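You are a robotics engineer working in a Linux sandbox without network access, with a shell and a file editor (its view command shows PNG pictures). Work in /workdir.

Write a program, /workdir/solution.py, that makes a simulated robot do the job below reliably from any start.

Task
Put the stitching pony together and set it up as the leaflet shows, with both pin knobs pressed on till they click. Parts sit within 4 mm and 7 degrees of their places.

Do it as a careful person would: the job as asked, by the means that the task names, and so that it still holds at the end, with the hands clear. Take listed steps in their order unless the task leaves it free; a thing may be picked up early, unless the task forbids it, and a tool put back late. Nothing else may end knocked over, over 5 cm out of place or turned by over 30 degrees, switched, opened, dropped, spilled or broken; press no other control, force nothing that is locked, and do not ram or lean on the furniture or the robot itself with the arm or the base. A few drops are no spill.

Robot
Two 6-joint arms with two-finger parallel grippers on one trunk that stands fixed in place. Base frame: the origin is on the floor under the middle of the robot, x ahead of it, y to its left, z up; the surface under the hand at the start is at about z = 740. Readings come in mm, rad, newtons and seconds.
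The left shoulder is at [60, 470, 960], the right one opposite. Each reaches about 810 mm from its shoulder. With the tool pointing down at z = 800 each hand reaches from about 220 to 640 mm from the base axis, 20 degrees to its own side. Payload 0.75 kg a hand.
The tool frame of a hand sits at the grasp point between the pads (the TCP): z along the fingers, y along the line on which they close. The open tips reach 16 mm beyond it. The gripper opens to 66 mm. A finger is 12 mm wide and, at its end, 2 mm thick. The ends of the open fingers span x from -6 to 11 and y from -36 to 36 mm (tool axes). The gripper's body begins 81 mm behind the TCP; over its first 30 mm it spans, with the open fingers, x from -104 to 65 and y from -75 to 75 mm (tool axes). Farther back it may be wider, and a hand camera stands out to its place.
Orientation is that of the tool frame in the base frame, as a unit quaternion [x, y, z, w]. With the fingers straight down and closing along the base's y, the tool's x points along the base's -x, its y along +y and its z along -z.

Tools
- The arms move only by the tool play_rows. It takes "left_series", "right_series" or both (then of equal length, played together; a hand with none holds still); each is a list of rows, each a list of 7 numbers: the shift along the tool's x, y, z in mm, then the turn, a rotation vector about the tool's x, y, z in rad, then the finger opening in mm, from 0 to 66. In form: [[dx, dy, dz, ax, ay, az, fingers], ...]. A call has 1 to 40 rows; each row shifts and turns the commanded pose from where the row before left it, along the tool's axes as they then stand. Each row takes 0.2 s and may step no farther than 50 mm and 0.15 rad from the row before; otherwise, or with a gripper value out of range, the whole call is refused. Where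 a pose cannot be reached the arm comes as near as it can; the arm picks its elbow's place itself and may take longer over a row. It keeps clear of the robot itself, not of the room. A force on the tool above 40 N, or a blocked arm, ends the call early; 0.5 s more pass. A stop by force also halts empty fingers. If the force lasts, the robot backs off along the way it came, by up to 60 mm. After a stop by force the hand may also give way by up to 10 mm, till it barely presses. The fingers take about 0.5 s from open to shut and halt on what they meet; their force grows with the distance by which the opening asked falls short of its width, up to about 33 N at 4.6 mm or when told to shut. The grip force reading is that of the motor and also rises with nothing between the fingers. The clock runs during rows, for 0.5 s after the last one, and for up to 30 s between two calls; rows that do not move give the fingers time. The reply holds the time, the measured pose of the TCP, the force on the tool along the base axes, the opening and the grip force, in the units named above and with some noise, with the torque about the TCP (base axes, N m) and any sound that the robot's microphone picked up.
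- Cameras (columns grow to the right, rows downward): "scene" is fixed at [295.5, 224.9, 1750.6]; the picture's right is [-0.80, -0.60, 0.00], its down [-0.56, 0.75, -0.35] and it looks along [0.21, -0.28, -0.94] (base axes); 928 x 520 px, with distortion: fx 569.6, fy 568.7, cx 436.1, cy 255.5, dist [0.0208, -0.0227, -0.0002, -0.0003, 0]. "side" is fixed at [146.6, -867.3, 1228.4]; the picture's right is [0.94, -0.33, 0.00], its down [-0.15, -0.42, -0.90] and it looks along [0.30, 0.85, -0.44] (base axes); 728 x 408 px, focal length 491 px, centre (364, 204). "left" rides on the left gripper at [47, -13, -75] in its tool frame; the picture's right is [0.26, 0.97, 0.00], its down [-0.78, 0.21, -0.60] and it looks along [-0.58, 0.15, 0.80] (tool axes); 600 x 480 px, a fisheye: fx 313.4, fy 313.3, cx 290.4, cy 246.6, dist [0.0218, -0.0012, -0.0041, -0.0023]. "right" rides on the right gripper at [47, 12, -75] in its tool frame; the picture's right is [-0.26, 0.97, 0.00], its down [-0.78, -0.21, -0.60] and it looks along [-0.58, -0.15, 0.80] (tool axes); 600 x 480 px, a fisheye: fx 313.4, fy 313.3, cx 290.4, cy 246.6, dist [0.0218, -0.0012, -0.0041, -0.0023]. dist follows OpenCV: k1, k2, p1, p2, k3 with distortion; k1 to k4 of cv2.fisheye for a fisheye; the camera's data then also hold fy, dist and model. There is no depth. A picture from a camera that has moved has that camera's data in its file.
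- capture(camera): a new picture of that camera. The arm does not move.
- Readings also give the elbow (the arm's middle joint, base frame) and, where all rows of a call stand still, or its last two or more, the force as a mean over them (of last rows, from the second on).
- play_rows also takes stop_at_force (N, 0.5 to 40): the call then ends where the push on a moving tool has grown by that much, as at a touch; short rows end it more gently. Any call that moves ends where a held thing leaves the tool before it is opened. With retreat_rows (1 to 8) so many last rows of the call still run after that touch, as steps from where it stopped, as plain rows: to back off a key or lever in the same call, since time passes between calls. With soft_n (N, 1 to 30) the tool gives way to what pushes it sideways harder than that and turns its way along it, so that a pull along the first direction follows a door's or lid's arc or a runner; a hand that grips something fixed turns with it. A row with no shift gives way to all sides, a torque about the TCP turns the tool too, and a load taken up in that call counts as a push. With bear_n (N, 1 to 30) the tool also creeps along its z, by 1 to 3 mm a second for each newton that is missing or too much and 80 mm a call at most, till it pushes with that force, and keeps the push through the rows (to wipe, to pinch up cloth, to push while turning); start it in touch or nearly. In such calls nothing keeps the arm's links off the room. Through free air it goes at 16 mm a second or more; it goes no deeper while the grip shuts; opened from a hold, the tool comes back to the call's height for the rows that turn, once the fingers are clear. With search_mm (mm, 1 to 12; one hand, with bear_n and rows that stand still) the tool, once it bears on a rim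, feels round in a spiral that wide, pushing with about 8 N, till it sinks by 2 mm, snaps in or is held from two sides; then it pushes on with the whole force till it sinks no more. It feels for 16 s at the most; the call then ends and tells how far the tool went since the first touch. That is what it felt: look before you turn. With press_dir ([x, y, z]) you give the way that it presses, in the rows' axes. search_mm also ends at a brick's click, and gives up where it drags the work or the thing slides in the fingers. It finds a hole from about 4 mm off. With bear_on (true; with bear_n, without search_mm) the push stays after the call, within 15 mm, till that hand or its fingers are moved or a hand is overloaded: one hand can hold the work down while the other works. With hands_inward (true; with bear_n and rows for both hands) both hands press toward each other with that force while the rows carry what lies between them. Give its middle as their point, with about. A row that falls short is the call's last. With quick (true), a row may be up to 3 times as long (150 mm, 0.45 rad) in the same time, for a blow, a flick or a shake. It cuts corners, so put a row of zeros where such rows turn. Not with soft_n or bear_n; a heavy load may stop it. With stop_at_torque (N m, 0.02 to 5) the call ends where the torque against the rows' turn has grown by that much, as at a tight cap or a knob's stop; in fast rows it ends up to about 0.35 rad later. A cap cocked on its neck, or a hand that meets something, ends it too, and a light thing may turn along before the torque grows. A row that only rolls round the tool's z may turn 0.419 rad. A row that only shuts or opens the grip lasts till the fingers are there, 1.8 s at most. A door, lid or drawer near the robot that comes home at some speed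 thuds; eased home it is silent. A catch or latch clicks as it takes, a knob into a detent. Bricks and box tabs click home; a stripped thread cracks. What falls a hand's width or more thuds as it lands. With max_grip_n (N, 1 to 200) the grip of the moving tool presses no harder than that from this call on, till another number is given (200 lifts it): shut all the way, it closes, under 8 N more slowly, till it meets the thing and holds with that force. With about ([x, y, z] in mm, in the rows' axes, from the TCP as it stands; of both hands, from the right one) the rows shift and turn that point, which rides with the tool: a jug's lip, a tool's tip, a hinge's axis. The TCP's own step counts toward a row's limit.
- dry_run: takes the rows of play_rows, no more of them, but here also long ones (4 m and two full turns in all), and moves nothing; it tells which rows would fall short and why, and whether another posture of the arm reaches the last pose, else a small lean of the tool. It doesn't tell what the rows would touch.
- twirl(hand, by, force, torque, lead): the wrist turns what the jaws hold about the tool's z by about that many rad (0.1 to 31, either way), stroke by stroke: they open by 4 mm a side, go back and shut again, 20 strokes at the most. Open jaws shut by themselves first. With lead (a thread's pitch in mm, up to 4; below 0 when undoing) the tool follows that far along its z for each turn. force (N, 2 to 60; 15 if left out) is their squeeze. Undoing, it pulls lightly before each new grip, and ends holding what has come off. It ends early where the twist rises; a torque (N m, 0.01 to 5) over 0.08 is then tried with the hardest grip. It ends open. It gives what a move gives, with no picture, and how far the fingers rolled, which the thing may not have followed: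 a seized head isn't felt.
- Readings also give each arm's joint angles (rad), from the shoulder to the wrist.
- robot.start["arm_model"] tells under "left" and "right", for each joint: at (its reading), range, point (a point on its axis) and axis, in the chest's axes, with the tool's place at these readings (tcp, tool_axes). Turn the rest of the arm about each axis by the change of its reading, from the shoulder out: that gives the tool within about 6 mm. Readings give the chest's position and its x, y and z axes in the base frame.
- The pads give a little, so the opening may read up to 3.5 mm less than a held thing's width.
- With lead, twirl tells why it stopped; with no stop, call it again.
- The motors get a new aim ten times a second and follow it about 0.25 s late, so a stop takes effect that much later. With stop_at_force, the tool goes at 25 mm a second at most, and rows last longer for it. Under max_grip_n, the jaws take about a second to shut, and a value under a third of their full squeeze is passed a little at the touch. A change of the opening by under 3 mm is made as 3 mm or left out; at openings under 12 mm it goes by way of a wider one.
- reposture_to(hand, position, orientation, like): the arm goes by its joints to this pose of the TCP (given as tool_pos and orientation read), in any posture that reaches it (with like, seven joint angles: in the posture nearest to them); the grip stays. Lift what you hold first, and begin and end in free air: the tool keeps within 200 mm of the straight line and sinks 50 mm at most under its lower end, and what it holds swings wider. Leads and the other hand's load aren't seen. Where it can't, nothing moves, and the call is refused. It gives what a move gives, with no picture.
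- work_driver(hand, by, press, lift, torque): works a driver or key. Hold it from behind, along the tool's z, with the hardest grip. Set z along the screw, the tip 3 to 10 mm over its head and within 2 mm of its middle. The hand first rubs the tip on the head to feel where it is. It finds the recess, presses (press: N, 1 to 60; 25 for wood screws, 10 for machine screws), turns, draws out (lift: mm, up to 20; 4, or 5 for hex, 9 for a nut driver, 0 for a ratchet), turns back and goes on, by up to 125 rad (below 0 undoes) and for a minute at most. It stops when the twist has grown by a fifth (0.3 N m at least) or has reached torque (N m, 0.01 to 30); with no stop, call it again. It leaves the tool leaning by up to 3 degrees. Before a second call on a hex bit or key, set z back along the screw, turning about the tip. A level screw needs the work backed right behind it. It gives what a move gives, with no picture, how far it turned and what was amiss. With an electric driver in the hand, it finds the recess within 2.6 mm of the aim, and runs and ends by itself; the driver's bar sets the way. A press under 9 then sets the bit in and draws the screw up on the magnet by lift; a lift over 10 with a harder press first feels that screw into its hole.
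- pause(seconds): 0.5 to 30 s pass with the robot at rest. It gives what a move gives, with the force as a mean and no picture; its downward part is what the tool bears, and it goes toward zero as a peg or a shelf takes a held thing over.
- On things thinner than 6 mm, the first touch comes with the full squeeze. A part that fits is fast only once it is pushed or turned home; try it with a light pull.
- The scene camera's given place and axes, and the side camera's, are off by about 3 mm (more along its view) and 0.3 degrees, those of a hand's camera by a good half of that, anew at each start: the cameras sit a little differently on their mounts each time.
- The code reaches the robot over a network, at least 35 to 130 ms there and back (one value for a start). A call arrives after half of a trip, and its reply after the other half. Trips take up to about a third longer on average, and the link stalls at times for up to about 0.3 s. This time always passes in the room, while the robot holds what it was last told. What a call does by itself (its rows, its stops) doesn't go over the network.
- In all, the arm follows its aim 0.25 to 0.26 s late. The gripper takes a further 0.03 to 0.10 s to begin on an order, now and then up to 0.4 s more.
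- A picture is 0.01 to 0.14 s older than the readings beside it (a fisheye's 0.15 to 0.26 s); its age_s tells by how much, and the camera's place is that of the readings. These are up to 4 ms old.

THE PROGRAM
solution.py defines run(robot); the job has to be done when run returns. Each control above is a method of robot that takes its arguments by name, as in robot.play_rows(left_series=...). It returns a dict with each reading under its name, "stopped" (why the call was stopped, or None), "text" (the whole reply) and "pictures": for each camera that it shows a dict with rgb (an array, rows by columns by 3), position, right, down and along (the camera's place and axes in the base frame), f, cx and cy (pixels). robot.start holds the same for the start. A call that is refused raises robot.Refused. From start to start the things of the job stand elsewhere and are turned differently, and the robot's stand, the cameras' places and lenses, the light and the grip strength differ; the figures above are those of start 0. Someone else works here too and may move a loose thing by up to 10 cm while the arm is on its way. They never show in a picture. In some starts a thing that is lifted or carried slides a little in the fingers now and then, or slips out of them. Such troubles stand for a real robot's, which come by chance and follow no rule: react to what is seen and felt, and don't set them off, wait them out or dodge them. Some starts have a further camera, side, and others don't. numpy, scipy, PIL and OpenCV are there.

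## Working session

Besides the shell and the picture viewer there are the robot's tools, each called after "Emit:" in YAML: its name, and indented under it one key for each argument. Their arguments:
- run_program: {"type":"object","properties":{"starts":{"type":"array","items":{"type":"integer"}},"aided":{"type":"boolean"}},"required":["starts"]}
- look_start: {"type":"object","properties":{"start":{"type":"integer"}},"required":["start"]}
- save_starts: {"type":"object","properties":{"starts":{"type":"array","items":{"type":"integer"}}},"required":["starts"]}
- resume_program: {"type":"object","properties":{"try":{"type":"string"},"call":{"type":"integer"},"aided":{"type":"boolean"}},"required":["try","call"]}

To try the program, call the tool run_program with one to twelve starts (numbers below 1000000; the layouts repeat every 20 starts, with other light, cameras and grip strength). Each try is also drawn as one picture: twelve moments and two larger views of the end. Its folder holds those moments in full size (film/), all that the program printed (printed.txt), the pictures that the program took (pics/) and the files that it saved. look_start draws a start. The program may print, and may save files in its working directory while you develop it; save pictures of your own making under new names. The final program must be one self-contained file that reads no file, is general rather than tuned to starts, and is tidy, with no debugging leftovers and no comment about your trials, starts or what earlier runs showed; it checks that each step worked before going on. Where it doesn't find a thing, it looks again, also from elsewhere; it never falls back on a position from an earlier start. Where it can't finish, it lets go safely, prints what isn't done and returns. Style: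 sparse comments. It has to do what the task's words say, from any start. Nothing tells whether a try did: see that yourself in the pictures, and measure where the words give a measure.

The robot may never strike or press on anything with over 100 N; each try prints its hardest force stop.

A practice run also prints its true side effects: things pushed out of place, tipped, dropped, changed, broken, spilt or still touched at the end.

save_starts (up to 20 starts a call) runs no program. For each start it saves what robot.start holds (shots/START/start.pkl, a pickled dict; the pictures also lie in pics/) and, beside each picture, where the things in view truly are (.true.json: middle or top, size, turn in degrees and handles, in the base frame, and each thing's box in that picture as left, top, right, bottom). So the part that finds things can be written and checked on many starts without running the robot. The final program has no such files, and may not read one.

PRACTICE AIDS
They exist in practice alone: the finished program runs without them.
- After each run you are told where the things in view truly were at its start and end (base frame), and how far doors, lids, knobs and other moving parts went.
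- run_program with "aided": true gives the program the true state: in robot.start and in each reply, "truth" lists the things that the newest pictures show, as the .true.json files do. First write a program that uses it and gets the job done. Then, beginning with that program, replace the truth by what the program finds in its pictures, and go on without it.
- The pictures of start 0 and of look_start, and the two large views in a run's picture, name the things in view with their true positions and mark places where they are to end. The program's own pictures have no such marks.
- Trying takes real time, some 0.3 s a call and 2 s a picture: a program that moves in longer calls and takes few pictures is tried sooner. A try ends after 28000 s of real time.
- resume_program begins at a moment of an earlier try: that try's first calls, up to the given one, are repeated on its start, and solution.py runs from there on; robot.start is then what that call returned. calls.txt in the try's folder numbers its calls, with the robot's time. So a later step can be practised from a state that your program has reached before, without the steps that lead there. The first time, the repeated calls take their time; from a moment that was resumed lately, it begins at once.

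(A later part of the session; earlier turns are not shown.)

```bash
cd /workdir; cat src/z_main.py
```

```text
# ---------------------------------------------------------------- the job

class Job(Worker):
    def __init__(self, robot):
        super().__init__(robot)
        self.surveyed, self.inspected, self.current, self.vetted = False, False, None, {}
        self.base_stood, self.base_suits = None, False

    def loose(self):
        return [thing for thing in self.scene.parts if thing.found and not thing.seat]

    def lying_on(self, thing):
        lifts = poses(np.outer([0, 6, 14, 28], EZ), np.tile(np.eye(3), (4, 1, 1))) @ thing.pose
        clear = {other: gaps(thing.shape, lifts, other.shape, other.pose, 1) for other in self.loose() if other is not thing}
        return [other for other, gap in clear.items() if gap.min() < min(gap[0], 0) - 2]

    def start_station(self, thing, room, grasps=None):
        way, within = EZ * 30, None
        for seat in self.seats:
            left, aside, tilt = seat.gauge(thing.pose)
            if seat.kind is thing.kind and not seat.thing and -5 < left < seat.travel and aside < 6 and tilt < 15 * DEG:
                way, within = seat.outward * (seat.travel + 10 - left), seat
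        station = Station(self.scene, thing.kind, thing.pose, room, way, seat=within, grasps=grasps)
        for G in thing.shunned:
            D = inv(G) @ thing.kind.alike[:, None] @ station.grasps.T
            station.cost += 4 * np.exp(-(norm(D[..., :3, 3]) / 15) ** 2 - (3 - np.trace(D[..., :3, :3], axis1=2, axis2=3)) * 4)
        return station

    def seat_stations(self, kind, room):
        return [seat_station(self.scene, seat, room, short, short and 3 + short / 15)
                for seat in self.seats if seat.kind is kind and not seat.thing for short in (0, *seat.shorts)]

    def before(self, kind, siblings=False):
        """The empty seats that are filled before the turn of a kind."""
        turn = next(k for k, step in enumerate(self.steps) if any(seat.kind is kind for seat in step))
        return [seat for step in self.steps[:turn + (siblings and len(self.steps[turn]) > 1)] for seat in step if not seat.thing]

    def future(self, thing, siblings=False, cleared=True):
        """The room as it will be when a thing's turn comes."""
        gone = [other for other in self.loose() if cleared and any(seat.kind is other.kind for seat in self.before(thing.kind))]
        drift = [(seat.kind.shape, shifted(seat.place(), d)) for seat in self.before(thing.kind) if siblings
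                 and seat.kind in (JAW, COVER, BAR) for d in grid((-12, 12), (-15, 15), 0)]
        return Room(self.scene, [thing] + gone, drift, self.before(thing.kind, siblings))

    def awkwardness(self, seat):
        room = Room(self.scene, self.loose(), filled=[other for other in self.before(seat.kind, True) if other is not seat])
        return min(seat_station(self.scene, seat, room, short).price() + short / 30 for short in (0, *seat.shorts))

    def bring_base(self):
        """Draws the empty base a little nearer if some of its seats are out of reach; False if it stays."""
        base, stands, options = self.scene.base, self.scene.base.T, []
        marks = {seat: min(self.awkwardness(seat), 30) for seat in self.seats}
        note('  BASE', list(marks.values()))
        if max(marks.values()) < 12 or norm(base.middle - self.base_stood) > 15:
            return False
        room = Room(self.scene, [base])
        steps = 42 * spin(2, np.arange(12) * np.pi / 6)[:, :, 0]
        for step in (step for step in steps if keeps_clear(base, room, np.array([shifted(stands, step * t) for t in (.3, .6, 1.1)])).all()):
            base.T = shifted(stands, step)
            options.append((sum(min(self.awkwardness(seat), 30) - mark for seat, mark in marks.items() if mark > 4), step))
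        base.T = stands
        note('  BASE', options)
        for gain, step in sorted(options, key=lambda option: option[0]):
            station = Station(self.scene, BASE_BY_MORTISES, stands, room, step, 4.)
            if gain < -4 and station.best():
                note('DRAG', step, gain)
                self.fetch(base, Hop(station, None, *station.best(), 0.))
                return True
        return False

    def plan(self, thing, direct=True):
        """Hops that take a thing to a seat; if not direct, the first ends where it can wait for its turn."""
        start = self.start_station(thing, Room(self.scene, [thing]))
        goals = self.seat_stations(thing.kind, self.future(thing))
        if self.lying_on(thing) or not start.best():
            return None
        hops, relays = direct and chain(start, goals, most=1, ceiling=9), []
        for _ in range(3):
            if not hops or hops[0].cost > 25:
                room = self.future(thing, not direct, False)
                relays += relay_stations(self.scene, thing.kind, room, start.grasps) + rack_stations(self.scene, thing.kind, room)
                hops = chain(start, goals, relays, direct=direct)
        return hops

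    def fill(self, seats):
        """Makes one move toward filling one of the seats."""
        things = [thing for thing in self.scene.parts if not thing.seat and any(seat.kind is thing.kind for seat in seats)]
        plans = [(self.plan(thing), thing) for thing in things if thing.found]
        hops, thing = min(plans, key=lambda plan: plan[0][0].cost if plan[0] else np.inf, default=(None, None))
        if hops:
            note('PLAN', thing.kind.name, [hop.hand for hop in hops], hops[0].cost, 'grasp', hops[0].grasp[:3, 3], hops[0].grasp[:3, 2], hops[0].width, hops[-1].end.short)
            return self.fetch(thing, hops[0])
        for thing in things:
            if not thing.found and thing.searches < 4:
                return self.find_again(thing)
        found = [thing for thing in things if thing.found]
        if not any(self.free(thing) for thing in found) and not any(self.shuffle(thing) for thing in found):
            for thing in found:
                thing.lose()
            raise Trouble('no way to place the %s' % things[0].kind.name)

    def prepare(self):
        """Makes one move toward getting within reach what would be out of it later; False if none is needed."""
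        self.base_suits = self.base_suits or not self.bring_base()
        if not self.base_suits:
            return True
        for thing in self.loose():
            if thing in self.vetted and not has_moved(thing, self.vetted[thing], 10, 15):
                continue
            later = self.start_station(thing, self.future(thing, True)).price()
            if later > 6:
                now = self.start_station(thing, Room(self.scene, [thing])).price()
                note('  VET', thing.kind.name, thing.middle, now, later)
                if (np.isinf(later) or now < later - 2) and self.stage(thing):
                    return True
            self.vetted[thing] = thing.T
        return False

    def stage(self, thing, depth=2):
        """Makes one move toward putting a thing where it can wait for its turn; False if there is none."""
        hops = self.plan(thing, direct=False)
        if not hops:
            return depth > 0 and self.free(thing, depth - 1)
        note('STAGE', thing.kind.name, [hop.hand for hop in hops], hops[0].cost, hops[0].end.T[:3, 3])
        self.fetch(thing, hops[0])
        return True

    def free(self, thing, depth=1):
        """Makes one move toward a thing becoming fit to be picked up; False if there is none."""
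        if self.lying_on(thing):
            return any(self.stage(other, depth) for other in self.lying_on(thing))
        if self.start_station(thing, Room(self.scene, [thing])).price() < 4 or thing.nudged > 7:
            return False
        near = [other for other in self.loose() if other is not thing and norm(other.middle - thing.middle) < 260]
        for frail, bearable in ((False, 9), (True, 16)):
            def start(*gone):
                return self.start_station(thing, Room(self.scene, [thing, *gone]), all_grasps(thing.kind, frail))
            station = start()
            note('  FRAIL', thing.kind.name, frail, station.price())
            if frail and station.price() < bearable:
                return self.shuffle(thing, station.grasps)
            if start(*near).price() < min(bearable, station.price() - 1):
                near.sort(key=lambda other: (start(other).price(), norm(other.middle - thing.middle)))
                if any(self.stage(other, 0) for other in near[:2]):
                    return True
        return self.draw_near(thing)

    def shuffle(self, thing, grasps=None):
        """Picks a thing up only to set it down elsewhere, a round one upright if it can; False if it can't."""
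        start = self.start_station(thing, Room(self.scene, [thing]), grasps)
        if thing.nudged > 7 or self.lying_on(thing) or not start.best():
            return False
        thing.nudged += 1
        hops = thing.kind.turned and chain(start, relay_stations(self.scene, thing.kind, start.room, start.grasps), most=1)
        note('  SHUFFLE', thing.kind.name, hops and hops[0].cost)
        self.fetch(thing, hops[0] if hops else Hop(start, None, *start.best(), 0.))
        return True

    def draw_near(self, thing):
        """Pushes a thing to where it is easier to pick up; False if it can't."""
        if not self.confirm(thing):
            return True
        room, grasps = Room(self.scene, [thing]), (thing.kind.alike[:, None] @ all_grasps(thing.kind).T).reshape(-1, 4, 4)
        grasps, options = RNG.permutation(grasps[(thing.pose @ grasps)[:, 2, 2] < -.6])[:200], []
        for arm in self.arms.values():
            for T, shift, cost, end in zip(*nudges(thing, room, arm.limb)):
                remote = min(overreach(limb.origin, end @ grasps).min(initial=200) for limb in self.scene.limbs.values())
                options.append((max(remote, -40) / 6 + cost / 3 + norm(shift) / 80 + RNG.uniform(), arm, T, shift, end))
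        options = sorted(options, key=lambda option: option[0])[:30]
        marks = [mark + min(Station(self.scene, thing.kind, end, room).price(), 12) / 2 for mark, *_, end in options]
        if options:
            _, arm, T, shift, end = options[np.argmin(marks)]
            note('NUDGE', thing.kind.name, arm.hand, thing.middle, shift, T[:3, 2], T[2, 3], min(marks), apply(end, thing.shape.middle), thing.kind.apart(end, thing.pose)[1] / DEG)
            self.nudge(arm, thing, T, shift, end)
        return bool(options)

    def is_home(self, seat):
        left, aside, tilt = seat.gauge(seat.thing.pose)
        shift, turn = (2.5, 4.5) if seat.mends < 2 else (3.8, 6.5)
        return seat.locked or seat.clicked and np.hypot(left, aside) < shift and tilt < turn * DEG

    def mend(self, seat):
        """Makes one move toward a part sitting right; one that did so before is first looked for where it sat."""
        thing = seat.thing
        seat.mends += 1
        if seat.mends > 12:
            raise Trouble('the %s does not sit right' % thing.kind.name)
        if seat.settled is not None:
            thing.put(seat.settled, thing.parent, 1, 1)
            seat.settled = None
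        if self.confirm(thing, views=2) and not self.is_home(seat):
            left, aside, tilt = seat.gauge(thing.pose)
            note('MEND', thing.kind.name, left, aside, tilt / DEG)
            held_fast = any(other.host is seat and other.thing for other in self.seats)
            within = aside < 4.5 and tilt < 14 * DEG and left < seat.travel
            if seat.kind is WEDGE and within and seat.mends % 3 == 0:
                self.shove(self.seats[self.seats.index(seat) - 1])
            elif held_fast or within and (seat.mends % 4 or seat.kind is WEDGE):
                self.shove(seat)
            else:
                thing.unseat()

    def advance(self):
        """Makes one more move of the job; False when nothing is left."""
        if not self.surveyed:
            self.surveyed, self.base_stood = self.survey(), self.scene.base.middle
            return self.surveyed
        for arm in self.arms.values():
            if arm.held:
                self.deliver(arm)
                return True
        self.glance()
        for thing in self.scene.things:
            if not thing.found and not thing.searches:
                self.find_again(thing)
        for step in self.steps:
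            for seat in step:
                if seat.thing and not self.is_home(seat):
                    self.current, self.inspected = seat, False
                    self.mend(seat)
                    return True
                seat.settled = seat.thing and seat.thing.T
            seats = [seat for seat in step if not seat.thing]
            if seats:
                self.current, self.inspected = seats[0], False
                if not self.prepare():
                    self.fill(seats)
                return True
        if not self.inspected:
            self.inspect()
            self.inspected = True
            return True
        return False

    def inspect(self):
        """Looks the finished pony over from several sides."""
        base, seen = self.scene.base, set()
        for x, z in ((-128, 60), (-40, 80), (0, 160), (110, 50)):
            spot = apply(base.pose, (x, 0, z))
            arm = self.nearest(spot)[0]
            self.park(self.other(arm))
            if self.peer(arm, spot + grid((-15, 15), (-15, 15), 25), self.scene.parts):
                seen.update(self.look(arm.hand, [base] + [seat.thing for seat in self.seats]))
        for thing in self.scene.parts:
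            note('FINAL', thing.kind.name, thing in seen, np.array(thing.seat.gauge(thing.pose)) * [1, 1, 1 / DEG])
            if thing not in seen:
                self.examine(thing)

    def work(self):
        shaken = False
        for _ in range(240):
            try:
                if shaken:
                    shaken = False
                    self.recover()
                if not self.advance():
                    break
            except Trouble as trouble:
                note('TROUBLE', trouble)
                shaken = True
                if self.current:
                    self.current.troubles += 1
                    if self.current.troubles > 7:
                        break
        self.finish()

    def finish(self):
        try:
            self.recover()
            for arm in self.arms.values():
                if arm.held:
                    arm.goal = None
                    self.deliver(arm)
            self.park()
        except Trouble as trouble:
            print('Could not clear away:', trouble)
        undone = [seat.kind.name for seat in self.seats if not (seat.thing and self.is_home(seat))]
        print('Not done: ' + ', '.join(undone) if undone else 'The stitching pony is set up.')


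def run(robot):
    Job(robot).work()
```

```bash
cd /workdir; cat src/l_handle.py
```

```text
# ---------------------------------------------------------------- handling the parts

def foremost(thing, way):
    """The middle of the end of a thing that points along way."""
    own, P = way @ thing.pose[:3, :3], thing.shape.skin
    reach = P @ (own.round() if np.abs(own).max() > .97 else own)
    return apply(thing.pose, P[reach > reach.max() - 1.2].mean(0))


def has_moved(thing, T, shift=4., turn=6.):
    distance, turned = thing.kind.apart(T, thing.T)
    return distance > shift or turned > turn * DEG


class Worker(Watcher):
    def __init__(self, robot):
        super().__init__(robot)
        self.steps = leaflet_steps(self.scene.base)
        self.seats = [seat for step in self.steps for seat in step]

    def fetch(self, thing, hop):
        """Picks a thing up, unless a close look shows that it needs another plan."""
        arm, planned = self.arms[hop.hand], thing.T
        grasp = inv(thing.pose) @ hop.start.T @ hop.grasp

        def tool(back):
            return thing.pose @ grasp @ pose(-EZ * back)
        if not self.confirm(thing, arm, near=arm.posture(tool(BACK_OFF))) or has_moved(thing, planned, 3, 4):
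            return
        self.spread(arm, hop.opening)
        thing.shunned.append(grasp)
        self.reach(arm, tool(BACK_OFF))
        shot = self.shoot(arm.hand)
        if thing.upset and thing.kind.turned and abs(thing.pose[2, 2]) < .5:
            self.scene.try_reversed(shot, thing)
        if thing not in self.look(arm.hand, [self.scene.base, thing], shot) and self.scene.presence(shot, thing) < .4:
            thing.lose()
        if not thing.found or has_moved(thing, planned, 6, 8):
            del thing.shunned[-1:]
            return
        arm.glide(tool(22))
        self.look(arm.hand, [thing])
        arm.settle(tool(20), within=1.5, axis=arm.tool[:3, 2], tries=4)
        arm.glide(tool(0))
        arm.settle(tool(0), within=1.2, tries=3)
        self.look(arm.hand, [thing])
        self.take_hold(arm, thing, hop)
        self.look(arm.hand, [thing])
        if thing is self.scene.base:
            arm.glide(shifted(arm.tool, hop.start.way), 6, still=1)
        elif not self.draw(arm, hop.start.way) and hop.start.seat:
            return self.lodge(arm, hop.start, [arm.hand])
        self.look(arm.hand, [thing])
        note('  lifted', arm.limb.width, between(grasp, inv(thing.T)) * np.repeat([1, 1 / DEG], 3))

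    def take_hold(self, arm, thing, hop):
        """Shuts the fingers on a thing, which lines up between them."""
        arm.grip(0.)
        note('  gripped', arm.limb.width, hop.width)
        if abs(arm.limb.width + 1 - hop.width) > 4.5:
            raise Trouble('missed the %s' % thing.kind.name)
        arm.held, arm.hold, arm.goal, thing.searches, thing.doubted = thing, arm.limb.width, hop.end, 0, False
        self.clicked = False
        middle, axis = apply(hop.grasp, PAD), hop.grasp[:3, 1]
        across = arm.tool[:3, 1] @ thing.pose[:3, :3]
        spin_to = np.arctan2(across[1], across[0]) - np.arctan2(axis[1], axis[0]) if thing.kind.turned else 0
        thing.attach(arm.limb.tool, pose(R=rz(spin_to)))
        thing.loosen(spread_of(thing.T, (.8, 3, .8), (4, 2, 4), middle))
        R = turn_onto(thing.T[:3, :3] @ axis, EY) @ thing.T[:3, :3]
        X = pose(apply(thing.T, middle) * [1, 0, 1] - R @ middle, R)
        self.scene.correct(thing, arm.limb.tool, X, np.linalg.inv(spread_of(X, (1e3, .3, 1e3), (1, 1e3, 1), middle)))

    def draw(self, arm, shift):
        """Draws the held thing free; False, and back where it was, if it sticks."""
        start = arm.tool
        for T in (shifted(start, unit(shift) * min(14, norm(shift))), shifted(start, shift)):
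            arm.glide(T, 6, still=1)
            note('  draw', arm.miss(T, TIP) @ unit(shift))
            if arm.miss(T, TIP) @ unit(shift) < -6:
                arm.glide(start, 4)
                return False
        return True

    def deliver(self, arm):
        """Takes what a hand holds to its goal or, if it can't, to a free place."""
        thing, goal = arm.held, arm.goal
        if thing is self.scene.base:
            return self.leave(arm, arm.hold + 9)
        station = goal and goal.held_as(inv(thing.T), arm.hold, arm.hand) or self.refuge(arm)
        note('  deliver', thing.kind.name, 'seat' if station.seat else 'relay', station.T[:3, 3], station.T[2, :3])
        thing.attach(thing.parent, inv(station.twin(HANDS.index(arm.hand), 0)))
        arm.goal, grip = None, thing.T
        for extra in (30, 0):
            T = station.poised(extra, arm.limb, thing.T, arm.hold)
            if not extra:
                self.reach(arm, T)
            elif slack(arm.posture(T)) < 0 or station.room.arm_gap(arm.limb, arm.posture(T)[None], arm.hold, 8)[0] < 5:
                continue
            else:
                self.go(arm, arm.posture(T))
            self.look(arm.hand, [self.scene.base, thing])
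            if has_moved(thing, grip, 5, 6):
                arm.goal = goal
                return
        self.insert(arm, station) if station.seat else self.set_down(arm, station)
        if goal and not arm.held:
            del thing.shunned[-1:]

    def refuge(self, arm):
        """A station at which the held thing can be left."""
        thing, room = arm.held, Room(self.scene, [arm.held])
        grasp = Grasps([inv(thing.T)], [arm.hold], [0.])
        Ts, charges = free_places(self.scene, thing.kind, room, np.array(thing.kind.rests))
        charges += np.maximum(norm((Ts[:, :3, 3] - arm.limb.origin)[:, :2]) - 540, 0) / 15
        charges += norm(Ts[:, :3, 3] - thing.middle) / 150 + 10 * (thing.kind.turned & (np.abs(Ts[:, 2, 2]) < .99))
        places = (Station(self.scene, thing.kind, Ts[k], room, grasps=grasp) for k in np.argsort(charges)[:1200])
        for place in itertools.chain(rack_stations(self.scene, thing.kind, room), places):
            station = place.held_as(grasp.T[0], arm.hold, arm.hand)
            if station and station.cost.min() < 4 + 3 * RNG.exponential():
                return station
        raise Trouble('no place to put the %s down' % thing.kind.name)

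    def feed(self, arm, tool, point, out, end, force=0.):
        """Moves the tool in to the end, pressing up to a force where it is held back; gives how far out it stays."""
        def left():
            return arm.miss(tool(0), point) @ out
        push = 3
        for s in np.r_[np.arange(left() - 3, end + 1, -3), end]:
            if left() > s:
                arm.glide(tool(s), 3)
                note('  feed', s, arm.miss(tool(s), point), arm.force)
            while left() > s + 3.2 and push <= force and not self.clicked:
                arm.press(tool(left()), point, -out * push)
                note('    push', push, arm.miss(tool(s), point), arm.force)
                push += 3 * (left() > s + 3.2)
            if left() > s + 3.2 or self.clicked:
                break
        return left()

    def let_go(self, arm, opening):
        thing = arm.held
        arm.follow(np.array([arm.q]))
        arm.held = None
        thing.attach(thing.seat and self.scene.base)
        arm.grip(opening)
        arm.glide(arm.tool @ pose(-EZ * BACK_OFF), still=1)

    def set_down(self, arm, station):
        thing = arm.held

        def tool(s):
            return shifted(station.T, EZ * s) @ inv(thing.T)
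        self.clicked = False
        arm.glide(tool(5))
        point = apply(inv(arm.tool), foremost(thing, -EZ))
        self.feed(arm, tool, point, EZ, -8)
        note('  down', between(station.T, thing.pose) * np.repeat([1, 1 / DEG], 3))
        self.leave(arm, station.opening[0])

    def leave(self, arm, opening):
        """Lets go of a thing on the table, and sees how it has come to rest."""
        thing = arm.held
        self.let_go(arm, opening)
        rest = resting(thing.kind, thing.pose, 30, 30)
        thing.put(thing.pose if rest is None else rest, None, 2.5, 3)
        if thing not in self.look(arm.hand, [thing]):
            self.confirm(thing, arm)

    def insert(self, arm, station):
        """Feeds the held part into its seat under the eyes of both hands, and lets it go there."""
        thing, seat, other = arm.held, station.seat, self.other(arm)
        things, out = self.beside(seat) + [thing], seat.outward

        def tool(s):
            return shifted(seat.place(s), offset) @ inv(thing.T)

        def look():
            self.watch(cameras, things)
            return seat.gauge(thing.pose)
        offset, grip, left, self.clicked = np.zeros(3), thing.T, np.inf, False
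        P = apply(thing.pose, thing.shape.skin)
        lead = P[P @ out < (P @ out).min() + 25]
        lead = lead[::1 + len(lead) // 16]
        sweep = [solid for T in (tool(seat.travel), tool(station.short), tool(station.short) @ pose(-EZ * BACK_OFF))
                 for solid in arm.limb.solids(q=arm.posture(T))]
        sight = unit(lead.mean(0) - arm.limb.camera.pose[:3, 3])
        cameras = [other.hand] * self.peer(other, np.vstack([lead, lead - 14 * out]), things, sweep, across=sight) + [arm.hand]
        look()
        if seat.kind is WASHER and self.push(other, seat.host, sweep):
            cameras = [arm.hand]
        try:
            for attempt in range(6):
                offset = unit(np.cross(out, RNG.normal(size=3))) * min(max(attempt - 1, 0), 2)
                if left < seat.travel - 3.5 and not self.draw(arm, out * (seat.travel + 6 - left)):
                    break
                arm.glide(tool(seat.travel + 6), 4)
                if has_moved(thing, grip, 8, 9):
                    arm.goal = station
                    return self.ease(other)
                look()
                note('  doubt', np.sqrt(np.diag(thing.doubt(seat.guide))) * np.repeat([1, 1 / DEG], 3))
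                point = apply(inv(arm.tool), foremost(thing, -out))
                arm.settle(tool(seat.travel + 2.5), point, .7, out)
                left = self.feed(arm, tool, point, out, seat.deep - 3.5, 0 if seat.upright else seat.force)
                if left > seat.deep and seat.upright and not self.clicked:
                    arm.feel(-out)
                    miss = arm.miss(tool(0), point)
                    left, offset = miss @ out, offset + miss - out * (miss @ out)
                    note('  FELT', thing.kind.name, left, offset)
                if left < seat.travel - 3.5 and not self.clicked:
                    self.feed(arm, tool, point, out, station.short or -6, seat.force)
                self.jolt(seat)
                left, aside, tilt = look()
                note('  gauge', left, aside, tilt / DEG)
                if self.clicked or left < seat.deep and aside < 5:
                    break
            else:
                raise Trouble('the %s does not go in' % thing.kind.name)
            if not seat.clicked:
                self.press_on(arm, seat, tool(0), point, out)
                look()
        except Trouble:
            if not self.clicked and (not arm.holds() or self.draw(arm, tool(seat.travel + 10)[:3, 3] - arm.tool[:3, 3])):
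                raise
        self.lodge(arm, station, cameras)

    def beside(self, seat):
        """The things that bear on a seat."""
        hosted = [other.thing for other in self.seats if other.thing and other is not seat and seat.host in (other, other.host or 0)]
        return [seat.holder] + hosted

    def jolt(self, seat):
        """Allows for the things round a seat having given way to a push."""
        for thing in self.beside(seat)[1:]:
            thing.loosen(spread_of(thing.T, .3 + 2 * np.abs(thing.seat.out * [1, 1, 0]), .6, thing.shape.middle))

    def lodge(self, arm, station, cameras):
        """Lets go of a part in its seat, and sees how it sits."""
        thing, seat = arm.held, station.seat
        drop = abs(seat.gauge(thing.pose)[0] * seat.out[2])
        if seat.holder is self.scene.base:
            seat.thing, thing.seat, seat.clicked = thing, seat, seat.clicked or self.clicked
        self.let_go(arm, min(arm.hold + 1 + 2 * station.spare, OPEN))
        self.ease(self.other(arm))
        thing.forget(spread_of(thing.T, 1.2 + .6 * drop * np.abs(seat.out), 2, thing.shape.middle))
        seen = self.watch(cameras, self.beside(seat) + [thing])
        note('  SEATED', thing.kind.name, thing in seen, np.array(seat.gauge(thing.pose)) * [1, 1, 1 / DEG], between(seat.T, thing.T) * np.repeat([1, 1 / DEG], 3))
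        if thing not in seen:
            self.confirm(thing)

    def press_on(self, arm, seat, T, point, out):
        """Presses ever harder until the catch clicks."""
        for force in range(6, 36, 4):
            if not self.clicked:
                arm.press(T, point, -out * force)
                note('  press', force, arm.miss(T, point), arm.force)
        seat.clicked = self.clicked
        arm.press(arm.tool, point, -out)

    def touch(self, arm, thing, T, way, opening, gap):
        """Brings the fingers to a gap short of a thing; gives the pose in which they meet it."""
        touch = inv(thing.pose) @ T
        self.clicked = False
        self.spread(arm, opening)
        self.reach(arm, shifted(T, -gap * way))
        self.look(arm.hand, [self.scene.base, thing])
        return thing.pose @ touch

    def touching(self, arm, seat, keep_off=()):
        thing, out = seat.thing, seat.outward
        room, left = Room(self.scene, [thing], keep_off), max(seat.gauge(thing.pose)[0], 0)
        return touches(thing, room, arm.limb, foremost(thing, out), -out, seat.straddle, left)

    def push(self, arm, seat, keep_off=()):
        """Pushes a part home with the fingertips, and keeps them there; False if they can't get at it."""
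        thing, out = seat.thing, seat.outward
        T, cost = self.touching(arm, seat, self.other(arm).limb.solids() + list(keep_off))
        note('  SHOVE', thing.kind.name, arm.hand, seat.gauge(thing.pose)[0], cost)
        if np.isinf(cost):
            return False
        T = self.touch(arm, thing, T, -out, seat.straddle, 16)
        point, left = tip_corner(-out @ T[:3, :3]), max(seat.gauge(thing.pose)[0], 0)

        def tool(s):
            return shifted(T, out * (s - left))
        arm.settle(tool(left + 5), point, 1., out)
        arm.pushing = seat
        went = np.clip(left - self.feed(arm, tool, point, out, -8, min(seat.force + 6 * seat.mends * seat.upright, 30)), 0, left)
        if not seat.clicked:
            self.press_on(arm, seat, tool(0), point, out)
        for moved in [thing] + [other.thing for other in self.seats if other.host is seat and other.thing]:
            moved.T = shifted(moved.T, -seat.out * went)
            moved.loosen(spread_of(moved.T, 1 + (1.5 + went / 5) * np.abs(seat.out), 1.5, moved.shape.middle))
        return True

    def ease(self, arm):
        """Takes the fingertips off the part on which they push."""
        seat, arm.pushing = arm.pushing, None
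        if seat:
            arm.glide(shifted(arm.tool, seat.outward * 20), still=1)
            self.jolt(seat)
            self.look(arm.hand, self.beside(seat) + [seat.thing])
            note('  SHOVED', seat.kind.name, np.array(seat.gauge(seat.thing.pose)) * [1, 1, 1 / DEG])

    def shove(self, seat):
        """Pushes a part home; for the washer, the other hand holds the draw bar in."""
        bar = seat.kind is WASHER and seat.host
        self.park()
        arm = min(self.arms.values(), key=lambda arm: min(self.touching(arm, seat)[1], 99) + (
            bar and min(self.touching(self.other(arm), bar)[1], 30)))
        if bar and not self.push(self.other(arm), bar) and self.push(arm, bar):
            self.ease(arm)
        if not self.push(arm, seat):
            raise Trouble('no way to push the %s home' % seat.kind.name)
        self.ease(arm)
        self.ease(self.other(arm))

    def nudge(self, arm, thing, T, shift, end):
        """Pushes or hooks a thing over the table with the side of the fingertips."""
        self.park(self.other(arm))
        T = self.touch(arm, thing, T, unit(shift), NUDGE_OPENING, 7)
        arm.settle(shifted(T, -7 * unit(shift)), within=1.5, tries=2)
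        arm.glide(shifted(T, shift), 5, still=1)
        note('  nudge', arm.miss(shifted(T, shift), TIP), arm.force)
        arm.glide(shifted(arm.tool, EZ * 30 - 5 * unit(shift)), still=1)
        thing.put(end, None, 6, 8)
        thing.searches, thing.shunned, thing.nudged = 0, [], thing.nudged + 1
        self.confirm(thing, arm)
        note('  NUDGED', thing.found, thing.middle - apply(end, thing.shape.middle), thing.kind.apart(end, thing.pose)[1] / DEG)

    def recover(self):
        """Takes stock after a trouble, and draws the empty hands back."""
        for arm in self.arms.values():
            self.ease(arm)
            if arm.held and not arm.holds():
                arm.held.lose()
                arm.held = arm.goal = None
            if not arm.held and np.abs(arm.q - PARK[arm.hand]).max() > .1:
                if arm.limb.width > arm.opening + 4:
                    arm.grip(min(arm.limb.width + 10, OPEN))
                Ts = [arm.tool] + [shifted(arm.tool, 45 * unit(EZ * up - arm.tool[:3, 2])) for up in (0, 1, 9)]
                Q = arm.posture(np.array(Ts))
                k = np.argmax(self.room(arm).arm_gap(arm.limb, Q, arm.limb.width, 30) - 100 * (slack(Q) < -.04) - [5, 0, 3, 6])
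                if k:
                    arm.glide(Ts[k], still=1)
```

```bash
cd /workdir; cat src/b_parts.py src/h_arm.py
```

```text
# ---------------------------------------------------------------- the kit

WALNUT, BEECH, RED, BLACK, STEEL, CREAM, BLUE, GOLD, ORANGE, YELLOW, GREEN, BENCH = range(12)

# Clouds of (r, b, g) = log of (red/green, blue/green, green) against the bench: mean, spread, slopes r:g, b:g, b:r.
COLOURS = {
    WALNUT: [((.32, -.23, -1.14), (.07, .04, .24), (-.01, .00, -.88)),
             ((.27, -.15, -.53), (.04, .03, .13), (-.10, -.01, -.84))],
    BEECH: [((.27, -.37, -.50), (.05, .05, .25), (-.05, -.02, -1.11)),
            ((.22, -.30, .07), (.03, .04, .10), (-.07, .02, -.68)),
            ((.12, -.26, .09), (.07, .04, .09), (-.02, .00, -.31))],
    RED: [((.79, -.12, -1.48), (.12, .04, .19), (-.07, .03, -.23)),
          ((.77, -.08, -.80), (.09, .03, .12), (-.41, .01, -.27))],
    BLACK: [((.05, -.03, -1.44), (.04, .04, .22), (-.07, .02, -.35)),
            ((.02, .01, -.80), (.03, .03, .23), (-.05, .02, -.37))],
    CREAM: [((.00, -.04, .31), (.05, .04, .10), (.10, -.19, -.83))],
    BLUE: [((-.22, .34, -1.15), (.08, .04, .15), (.03, -.09, -.68))],
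    GOLD: [((.27, -.91, -.63), (.03, .16, .14), (.06, -.09, -4.04))],
    ORANGE: [((.62, -.48, -.84), (.07, .06, .18), (.10, -.07, -1.58)),
             ((.49, -.38, -.24), (.10, .09, .13), (-.41, .19, -.77))],
    YELLOW: [((.19, -.64, -.41), (.03, .06, .21), (-.03, -.14, -1.25)),
             ((.06, -.45, .25), (.08, .07, .10), (.00, -.16, -1.40))],
    GREEN: [((-.19, -.19, -.73), (.06, .06, .28), (.07, .06, .49)),
            ((-.21, -.16, -.19), (.04, .03, .09), (.01, .00, .33))],
    BENCH: [((.01, -.01, -.48), (.06, .04, .23), (.06, -.06, -.88)),
            ((.00, .00, -.04), (.02, .02, .11), (.01, -.02, -.19))],
}


def about(middle, width):
    return middle - width / 2, middle + width / 2


def grid(x, y, z):
    return np.array(list(itertools.product(np.atleast_1d(x), np.atleast_1d(y), np.atleast_1d(z))), float)


class Kind:
    """A sort of thing: its shape, the half turns that leave it the same, and pinches as (axis, width, middles)."""

    def __init__(self, name, shape, halves=(), pinches=(), turned=False, leans=False):
        self.name, self.shape, self.pinches, self.turned, self.leans = name, shape, pinches, turned, leans
        self.fixture = not pinches
        turns = [np.eye(3)] + [rot(axis * np.pi) for axis in halves]
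        self.alike = np.array([self.about_middle(R) for R in turns])
        if turned:
            self.alike = np.array([S @ pose(R=rz(a)) for S in self.alike for a in np.arange(24) * np.pi / 12])
        self.mats = np.unique(shape.face_mat)
        self.rests = []
        for T in [pose(-shape.centre * [1, 1, 0])] + shape.rests():
            if all((S[:3, :3] @ T[2, :3]) @ U[2, :3] < .985 for U in self.rests for S in self.alike):
                self.rests.append(T)

    def about_middle(self, R):
        return pose(self.shape.middle - R @ self.shape.middle, R)

    def apart(self, A, B):
        """Distance and angle between two poses, allowing for the symmetries."""
        D = inv(A) @ B @ self.alike
        cosine = D[:, 2, 2] if self.turned else (np.trace(D[:, :3, :3], axis1=1, axis2=2) - 1) / 2
        return norm(apply(A, self.shape.middle) - apply(B, self.shape.middle)), np.arccos(np.clip(cosine.max(), -1, 1))


def jaw_section(*corners):
    return Piece([(x, y, z) for x, z in corners for y in span(43.8)], BEECH)


def bar_handle():
    outline = [(31.5, 16.8)] + [(75.5 + 12 * np.sin(a), 4.8 + 12 * np.cos(a)) for a in np.linspace(0, np.pi / 2, 6)]
    return Piece([(x, side * y, z) for x, y in outline for side in (1, -1) for z in (.1, 13.9)], BEECH)


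def reel(name, thread):
    shape = Shape(cylinder(19, 0, 3, CREAM), cylinder(17.8, 3, 46, thread), cylinder(19, 46, 49, CREAM),
                  cylinder(5.5, 0, 49))
    return Kind(name, shape, [EX], [(EY, 37, grid(0, 0, (24.5, 33))), (EZ, 49, grid(0, 10, 24.5))], turned=True)


BASE = Kind('base', Shape(
    box(320, 110, (1.5, 23.8), WALNUT), box(91.4, 71.7, (23.8, 41.6), WALNUT), box(15.5, 31.5, (28.5, 41.6)),
    *[box(about(x, 17.5), 45.5, (13.5, 41.6)) for x in (-24, 24)],
    *[cylinder(7.6, 7.5, 23.8, at=(-128, y)) for y in (-28, 28)],
    cylinder(9.7, 7.5, 23.8, at=(126, 27)), box(about(126, 35.7), about(-26, 23.7), (16.6, 23.8))))
BASE_BY_MORTISES = Kind('base', BASE.shape, [], [(EX, 30.5, grid(0, (-10, 0, 10), (33, 37)))])
SPACER = Kind('spacer', Shape(
    box(31, 43.8, (12, 81.8), WALNUT), box(13.6, 29.7, (.2, 12), WALNUT), box(31, 22, about(48, 16.1))),
    [EZ], [(EY, 43.8, grid((-7, 0, 7), 0, (30, 48, 68))), (EX, 31, grid(0, (-10, 0, 10), (26, 69)))], leans=True)
JAW = Kind('jaw', Shape(
    jaw_section((-8, .6), (8, .6), (8, 112), (-8, 112)), jaw_section((8, 112), (-8, 112), (9, 142), (19.7, 142)),
    jaw_section((9, 142), (19.7, 142), (9, 167.3), (19.7, 167.3)), box(16, 21.9, about(64, 16))),
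    [], [(EY, 43.8, np.vstack([grid(0, 0, (20, 45, 65, 85, 105)), [(7, 0, 127), (14.3, 0, 150)]])),
         (EX, 16, grid(0, (-12, 0, 12), (20, 42, 86, 102))), (EX, 10.7, grid(14.3, (-12, 0, 12), 155))], leans=True)
COVER = Kind('cover', Shape(box(18, 50.5, (0, 22.6), RED), box(12.6, 45.6, (0, 19.3))),
             [EZ], [(EY, 50.5, np.vstack([grid(0, 0, 12), grid((-4, 0, 4), 0, 17)])), (EX, 18, grid(0, (-14, 0, 14), (12, 18)))])
BAR = Kind('draw bar', Shape(
    bar_handle(), stack([(-87.5, 13.7, about(7, 8.4)), (-80.9, 19.8, (0, 14)), (31.5, 19.8, (0, 14))], BEECH, axis=0),
    box((-63.8, -44.3), 9, (0, 14))),
    [EX], [(EY, 33.6, grid((42, 56, 70), 0, 7)), (EY, 19.8, grid((-25, 0, 20), 0, 7)),
           (EZ, 13.8, grid((45, 72), (-8, 0, 8), 7))])
WASHER = Kind('washer', Shape(box(11.8, 39.6, (0, 33.6), BLACK), box(11.8, 22.4, about(16.8, 16.3))),
              [EX, EY, EZ], [(EY, 39.6, grid((-2, 0), 0, (16.8, 24))), (EX, 11.8, grid(0, (-10, 0, 10), 29)),
                             (EZ, 33.6, grid(0, (0, 10), 16.8))])
WEDGE = Kind('wedge', Shape(box(16.8, 19.6, (30.2, 55.6), WALNUT), stack([(0, 9, 8), (30.2, 17.2, 8)], WALNUT)),
             [EZ], [(EY, 19.6, grid(0, 0, (41, 47))), (EX, 16.8, grid(0, 0, (41, 47)))])
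PIN = Kind('reel pin', Shape(cylinder(7, 0, 16, STEEL), lathe([(16, 4.95), (75.8, 4.95), (77.3, 3.45)], STEEL)),
           [], [(EY, 9.9, grid(0, 0, (36, 50, 64)))], turned=True)
BLUE_REEL, GOLD_REEL = reel('blue reel', BLUE), reel('gold reel', GOLD)
KNOB = Kind('knob', Shape(lathe([(0, 10.45), (12.7, 10.45), (16.4, 8.3), (18, 2)], BLACK), cylinder(5.2, 0, 11)),
            [], [(EY, 20.9, grid(0, 0, (8, 11)))], turned=True)
NEEDLE_CASE = Kind('needle case', Shape(lathe([(0, 8.9), (59.8, 8.9), (62, 7.5)], ORANGE)),
                   [], [(EY, 17.8, grid(0, 0, (34, 48)))], turned=True)
WAX = Kind('beeswax', Shape(box(33.5, 21.5, (0, 23.4), YELLOW)),
           [EX, EY, EZ], [(EY, 21.5, grid(0, 0, (12, 17))), (EX, 33.5, grid(0, 0, (12, 17))),
                          (EZ, 23.4, grid(0, (0, 5), 11.7))])
RACK = Kind('rack', Shape(box(230, 71.7, (0, 24), GREEN),
                          *[box(about(x, w), 18.3, (7, 24)) for x, w in ((78, 46.3), (0, 46.3), (-78, 32.3))]))
TRAY = Kind('pin tray', Shape(box(190, 52, (0, 24), GREEN), box(about(72, 15.3), 9.7, (7, 24)),
                              *[cylinder(r, 7, 24, at=(x, 0)) for x, r in ((-72, 8), (-26, 8), (22, 10))]))
TRAY_PINS = (pose((-72, 0, 7)), pose((-26, 0, 7)))
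UNKNOWN = Shape(cylinder(90, 0, 120, BLACK), step=8)
LEAFLET = Kind('leaflet', Shape(stack([(3, (0, 4), 420), (263, (147, 151), 420)], CREAM), step=4))


class Seat:
    """Where a part goes in its holder: it comes in over the travel against out, guided by its host, locked by its key."""

    def __init__(self, holder, kind, T, travel, host=None, out=EZ, force=9., straddle=0., shorts=()):
        self.holder, self.kind, self.T, self.travel, self.host, self.out = holder, kind, T, travel, host, unit(out)
        self.force, self.straddle, self.shorts, self.upright = force, straddle, shorts, self.out[2] > .9
        self.thing, self.key, self.settled, self.clicked, self.troubles, self.mends = None, None, None, kind is not KNOB, 0, 0
        self.deep = max(travel / 2, travel - 12) if self.upright and kind is not WEDGE else travel - 3.5

    @property
    def locked(self):
        return self.clicked if self.kind is KNOB else self.key is not None and self.key.settled is not None

    @property
    def outward(self):
        return self.holder.pose[:3, :3] @ self.out

    @property
    def guide(self):
        return self.host.thing if self.host and self.host.thing else self.holder

    def place(self, s=0.):
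        """The part's pose in the room when it still has s to go."""
        T = shifted(self.T, self.out * s)
        return self.guide.pose @ (T if self.guide is self.holder else inv(self.host.T) @ T)

    def gauge(self, T):
        """How far a part at T has to go, how far it is off to the side, and by what angle."""
        d = apply(T, self.kind.shape.middle) - apply(self.place(), self.kind.shape.middle)
        return d @ self.outward, norm(np.cross(d, self.outward)), self.kind.apart(self.place(), T)[1]


def leaflet_steps(base):
    seat = functools.partial(Seat, base)
    spacer = seat(SPACER, pose((0, 0, 29.6)), 12)
    jaws = [seat(JAW, pose((-24, 0, 13.6)), 28), seat(JAW, pose((24, 0, 13.6), rz(np.pi)), 28)]
    covers = [seat(COVER, jaw.T @ pose((14.4, 0, 148.2)), 20, jaw) for jaw in jaws]
    bar = seat(BAR, pose((.8, 0, 70)), 119, out=EX, force=3, shorts=(20, 45, 70))
    washer = seat(WASHER, pose((-38.2, 0, 60.2)), 55, bar, -EX, 6, 31, (15, 30))
    wedge = seat(WEDGE, pose((-54, 0, 53.6)), 30, bar, (-.05, 0, 1), 27)
    pins = [seat(PIN, pose((-128, y, 8)), 16) for y in (28, -28)]
    reels = [seat(kind, pin.T @ pose(EZ * 16.3), 61, pin, straddle=22) for kind, pin in zip((BLUE_REEL, GOLD_REEL), pins)]
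    knobs = [seat(KNOB, pin.T @ pose(EZ * 67.6), 10, pin) for pin in pins]
    for locked, key in zip([spacer, *jaws, bar, washer, *pins, *reels], [bar] * 3 + [wedge] * 2 + reels + knobs):
        locked.key = key
    return [[spacer], jaws, covers, [bar], [washer], [wedge], pins, reels, knobs,
            [seat(NEEDLE_CASE, pose((126, 27, 7.5)), 16.5), seat(WAX, pose((126, -26, 16.6)), 7.5)]]


def rack_seats(rack):
    return [Seat(rack, JAW, pose((x, 0, 6.4), rz(a * DEG)), 17) for x in (0, 78) for a in (90, -90)]
# ---------------------------------------------------------------- moving the arms

class Trouble(Exception):
    """A step did not go as planned."""


def softness(q):
    """How far gravity draws each joint from its aim, and how far friction lets it trail."""
    _, fore, tool = links(q)
    outward = np.stack([np.cos(q[..., 0]), np.sin(q[..., 0]), 0 * q[..., 0]], -1)
    elbow, arm, hand = ((v * outward).sum(-1) for v in (fore[..., :3, 3], fore[..., :3, 2], tool[..., :3, 2]))
    shoulder_load, elbow_load = .0012 * elbow + .195 * arm + .035 * hand, .195 * arm + .035 * hand
    roll_load = .2 * np.cross(tool[..., :3, 2], fore[..., :3, 2])[..., 2]
    pitch_load = .2 * (fore[..., :3, :3] @ spin(2, q[..., 3]) @ spin(1, q[..., 4]))[..., 2, 0] * -1
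    none = 0 * elbow
    sag = np.stack([none, 48 * shoulder_load, 40 * elbow_load, 50 * roll_load, 27 * pitch_load + 1.5, none], -1)
    drag = np.stack([none + 2.2, 4 + 25 * np.abs(shoulder_load), 4 + 20 * np.abs(elbow_load), none + 3, none + 3.3, none + 2.8], -1)
    return sag / 1000, drag / 1000


class Arm:
    def __init__(self, rig, hand):
        self.rig, self.hand, self.limb = rig, hand, rig.scene.limbs[hand]
        self.sign = np.array([-1, 1, 1, -1, 1, -1]) if hand == 'left' else np.ones(6)
        self.opening, self.told, self.aim, self.held, self.hold, self.goal = OPEN, OPEN, None, None, 0., None
        self.pushing, self.way, self.learnt = None, np.zeros(6), np.zeros((2, 6))

    @property
    def q(self):
        return self.limb.joints.q

    @property
    def tool(self):
        return self.limb.tool.pose

    def read(self, reply):
        """The angle readings are coarse; the tool's position reading sharpens them."""
        q = np.delete(reply[self.hand + '_joint angles'], 2) * self.sign
        T = pose(reply[self.hand + '_tool_pos'] - self.limb.origin,
                 Rotation.from_quat(reply[self.hand + '_orientation']).as_matrix())
        weight = np.repeat([1 / .05, 1 / .0008], 3)
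        A = tool_jacobian(q) * weight[:, None]
        q = q + np.linalg.solve(A.T @ A + np.eye(6) / .0006 ** 2, A.T @ (between(links(q)[2], T) * weight))
        self.limb.read(q, reply[self.hand + '_gripper_width'])
        self.force = np.array(reply[self.hand + '_contact_force'])

    def holds(self):
        return self.held and self.limb.width > self.hold * .6 - 1

    def lag(self, q, way):
        sag, drag = softness(q)
        return sag - way * drag + (1 - way) / 2 * self.learnt[0] + (1 + way) / 2 * self.learnt[1]

    def learn(self, moved, rate):
        miss = self.q - self.aim - self.lag(self.q, self.way)
        for row, side in zip(self.learnt, (self.way < -.9, self.way > .9)):
            row[:] = np.clip(row + rate * miss * (moved & side), -.01, .01)

    def synchronise(self):
        """Makes the commanded pose a known one again."""
        self.aim, self.way = self.q - self.lag(self.q, 0.), np.zeros(6)
        T = links(self.aim)[2]
        try:
            self.rig.take(self.rig.robot.reposture_to(
                hand=self.hand, position=(T[:3, 3] + self.limb.origin).tolist(),
                orientation=Rotation.from_matrix(T[:3, :3]).as_quat().tolist(),
                like=np.insert(self.aim * self.sign, 2, 0).tolist()))
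        except self.rig.robot.Refused:
            pass

    def play(self, aims, still=0):
        """One row for each of the aims, or more where they lie far apart."""
        fine = [self.aim] * (1 + (self.opening != self.told))
        self.told = self.opening
        for aim in aims:
            d = between(*links([fine[-1], aim])[2])
            fine += list(np.linspace(fine[-1], aim, int(max(norm(d[:3]) / 46, norm(d[3:]) / .14)) + 2)[1:])
        fine += fine[-1:] * still
        for first in range(0, len(fine) - 1, 40):
            Ts = links(fine[first:first + 41])[2]
            rows = [[*between(A, B).tolist(), float(self.opening)] for A, B in zip(Ts, Ts[1:])]
            reply = self.rig.take(self.rig.robot.play_rows(**{self.hand + '_series': rows}))
            self.aim, self.rig.stirred = fine[first:first + 41][-1], still < 2
            if reply['stopped'] or 'out of reach' in reply['text']:
                self.synchronise()
                raise Trouble(reply['stopped'] or 'the %s arm was held back' % self.hand)

    def grip(self, opening):
        self.opening = opening
        self.play([], 1)
        self.rig.stirred = False

    def follow(self, postures, still=0):
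        """Passes through the postures, aiming beyond each by what gravity and friction will take."""
        ways = []
        for step in np.diff([self.q, *postures], axis=0):
            self.way = np.clip(self.way + step / .002, -1, 1)
            ways.append(self.way)
        self.play(postures - self.lag(np.array(postures), np.array(ways)), still)

    def travel(self, corners, pace=1., still=2):
        """Along straight lines in joint space, easing in and out."""
        corners = np.array([self.q, *corners])
        fine = np.vstack([np.linspace(a, b, 30, endpoint=False) for a, b in zip(corners, corners[1:])] + [corners[-1]])
        Ts = links(fine)[2]
        turn = np.arccos(np.clip(((Ts[1:, :3, :3] * Ts[:-1, :3, :3]).sum((1, 2)) - 1) / 2, -1, 1))
        effort = np.max([norm(np.diff(Ts[:, :3, 3], axis=0)) / 42, turn / .13, np.abs(np.diff(fine, axis=0)).max(1) / .2], 0)
        way = np.r_[0, np.cumsum(effort + 1e-9)] / pace
        count = int(np.ceil(way[-1] + 1.6))
        speed = np.minimum(np.minimum(np.arange(1, count + 1), np.arange(count, 0, -1) - .4) / 1.8, 1)
        marks = np.cumsum(speed) / speed.sum() * way[-1]
        self.follow(np.array([np.interp(marks, way, column) for column in fine.T]).T, still)
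        self.learn(np.abs(corners[-1] - corners[-2]) > .03, .3)
        note('travel', self.hand, 'miss', (self.q - corners[-1]) * 1000)

    def posture(self, T):
        """The joints for a tool pose, by way of what the pictures have told about the arm as it stands."""
        return self.limb.posture(T @ inv(self.limb.tool.T))

    def glide(self, T, stride=8., still=0):
        """Moves the tool along a straight line."""
        d = between(self.tool, T)
        count = int(max(norm(d[:3]), 150 * norm(d[3:])) / stride) + 1
        postures = np.array([self.posture(blend(self.tool, T, (k + 1) / count)) for k in range(count)])
        if slack(postures).min() < -.06 or np.abs(np.diff([self.q, *postures], axis=0)).max() > .5:
            raise Trouble('the %s arm does not reach' % self.hand)
        self.follow(postures, still)

    def press(self, T, point, force):
        """Leans with a force on what a point of the tool touches when the tool is at T."""
        q, f = self.posture(T), T[:3, :3].T @ force
        torque = tool_jacobian(q).T @ np.r_[f, np.cross(point, f)]
        self.way = np.clip(torque / 500, -1, 1)
        self.play(np.linspace(self.aim, q - self.lag(q, self.way) + COMPLIANCE * torque, 4)[1:], 1)

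    def feel(self, way):
        """Feels round for the hole on whose rim the held part bears."""
        ahead = between(*links([self.q, self.posture(shifted(self.tool, 5 * way))])[2])[:3]
        self.rig.take(self.rig.robot.play_rows(**{self.hand + '_series': [[0.] * 6 + [float(self.opening)]] * 4},
                                               bear_n=2, search_mm=4, press_dir=unit(ahead).tolist()))
        self.synchronise()
        if not self.holds():
            raise Trouble('the part has slipped out')

    def miss(self, T, point):
        """How far a point of the tool is from where it would be at T."""
        return apply(self.tool, point) - apply(T, point)

    def settle(self, T, point=TIP, within=.6, axis=None, tries=6):
        """Edges the tool to T until a point of it is there; along the axis, less care is needed."""
        for k in range(tries + 1):
            miss = self.miss(T, point)
            if axis is not None:
                miss = miss - .6 * axis * (axis @ miss)
            note('  settle', k, self.miss(T, point), angle(inv(T) @ self.tool) / DEG, (self.q - self.posture(T)) * 1000)
            if k == tries or norm(miss) < within + .06 * k and angle(inv(T) @ self.tool) < 1.2 * DEG:
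                return norm(miss)
            q = self.posture(T)
            gap = q - self.q
            move = np.abs(gap) > np.where(gap * self.way > 0, .0005, [.0008, .0008, .001, .004, .002, .008])
            self.way = np.where(move, np.sign(gap), self.way)
            self.play([np.where(move, q - self.lag(q, self.way), self.aim)])
            self.learn(move, .6)


class Rig:
    """The robot, with the estimate of the scene that its readings and pictures feed."""

    def __init__(self, robot):
        self.robot, start = robot, robot.start
        chest = np.round(start['chest position'])
        self.scene = Scene({hand: chest + start['arm_model'][hand]['point'][1] for hand in HANDS})
        self.arms = {hand: Arm(self, hand) for hand in HANDS}
        self.fixed_cameras = [name for name in start['pictures'] if name not in HANDS]
        self.clicked, self.stirred = False, False
        self.take(start)

    def take(self, reply):
        for arm in self.arms.values():
            arm.read(reply)
        self.clicked |= bool(re.search('heard:.*(snap|click)', reply.get('text') or ''))
        return reply

    def shoot(self, name):
        if self.stirred:
            self.stirred = False
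            self.take(self.robot.pause(seconds=.5))
        return Shot(self.scene, name, self.robot.capture(camera=name)['pictures'][name])

    def other(self, arm):
        return self.arms[HANDS[arm.hand == HANDS[0]]]
```

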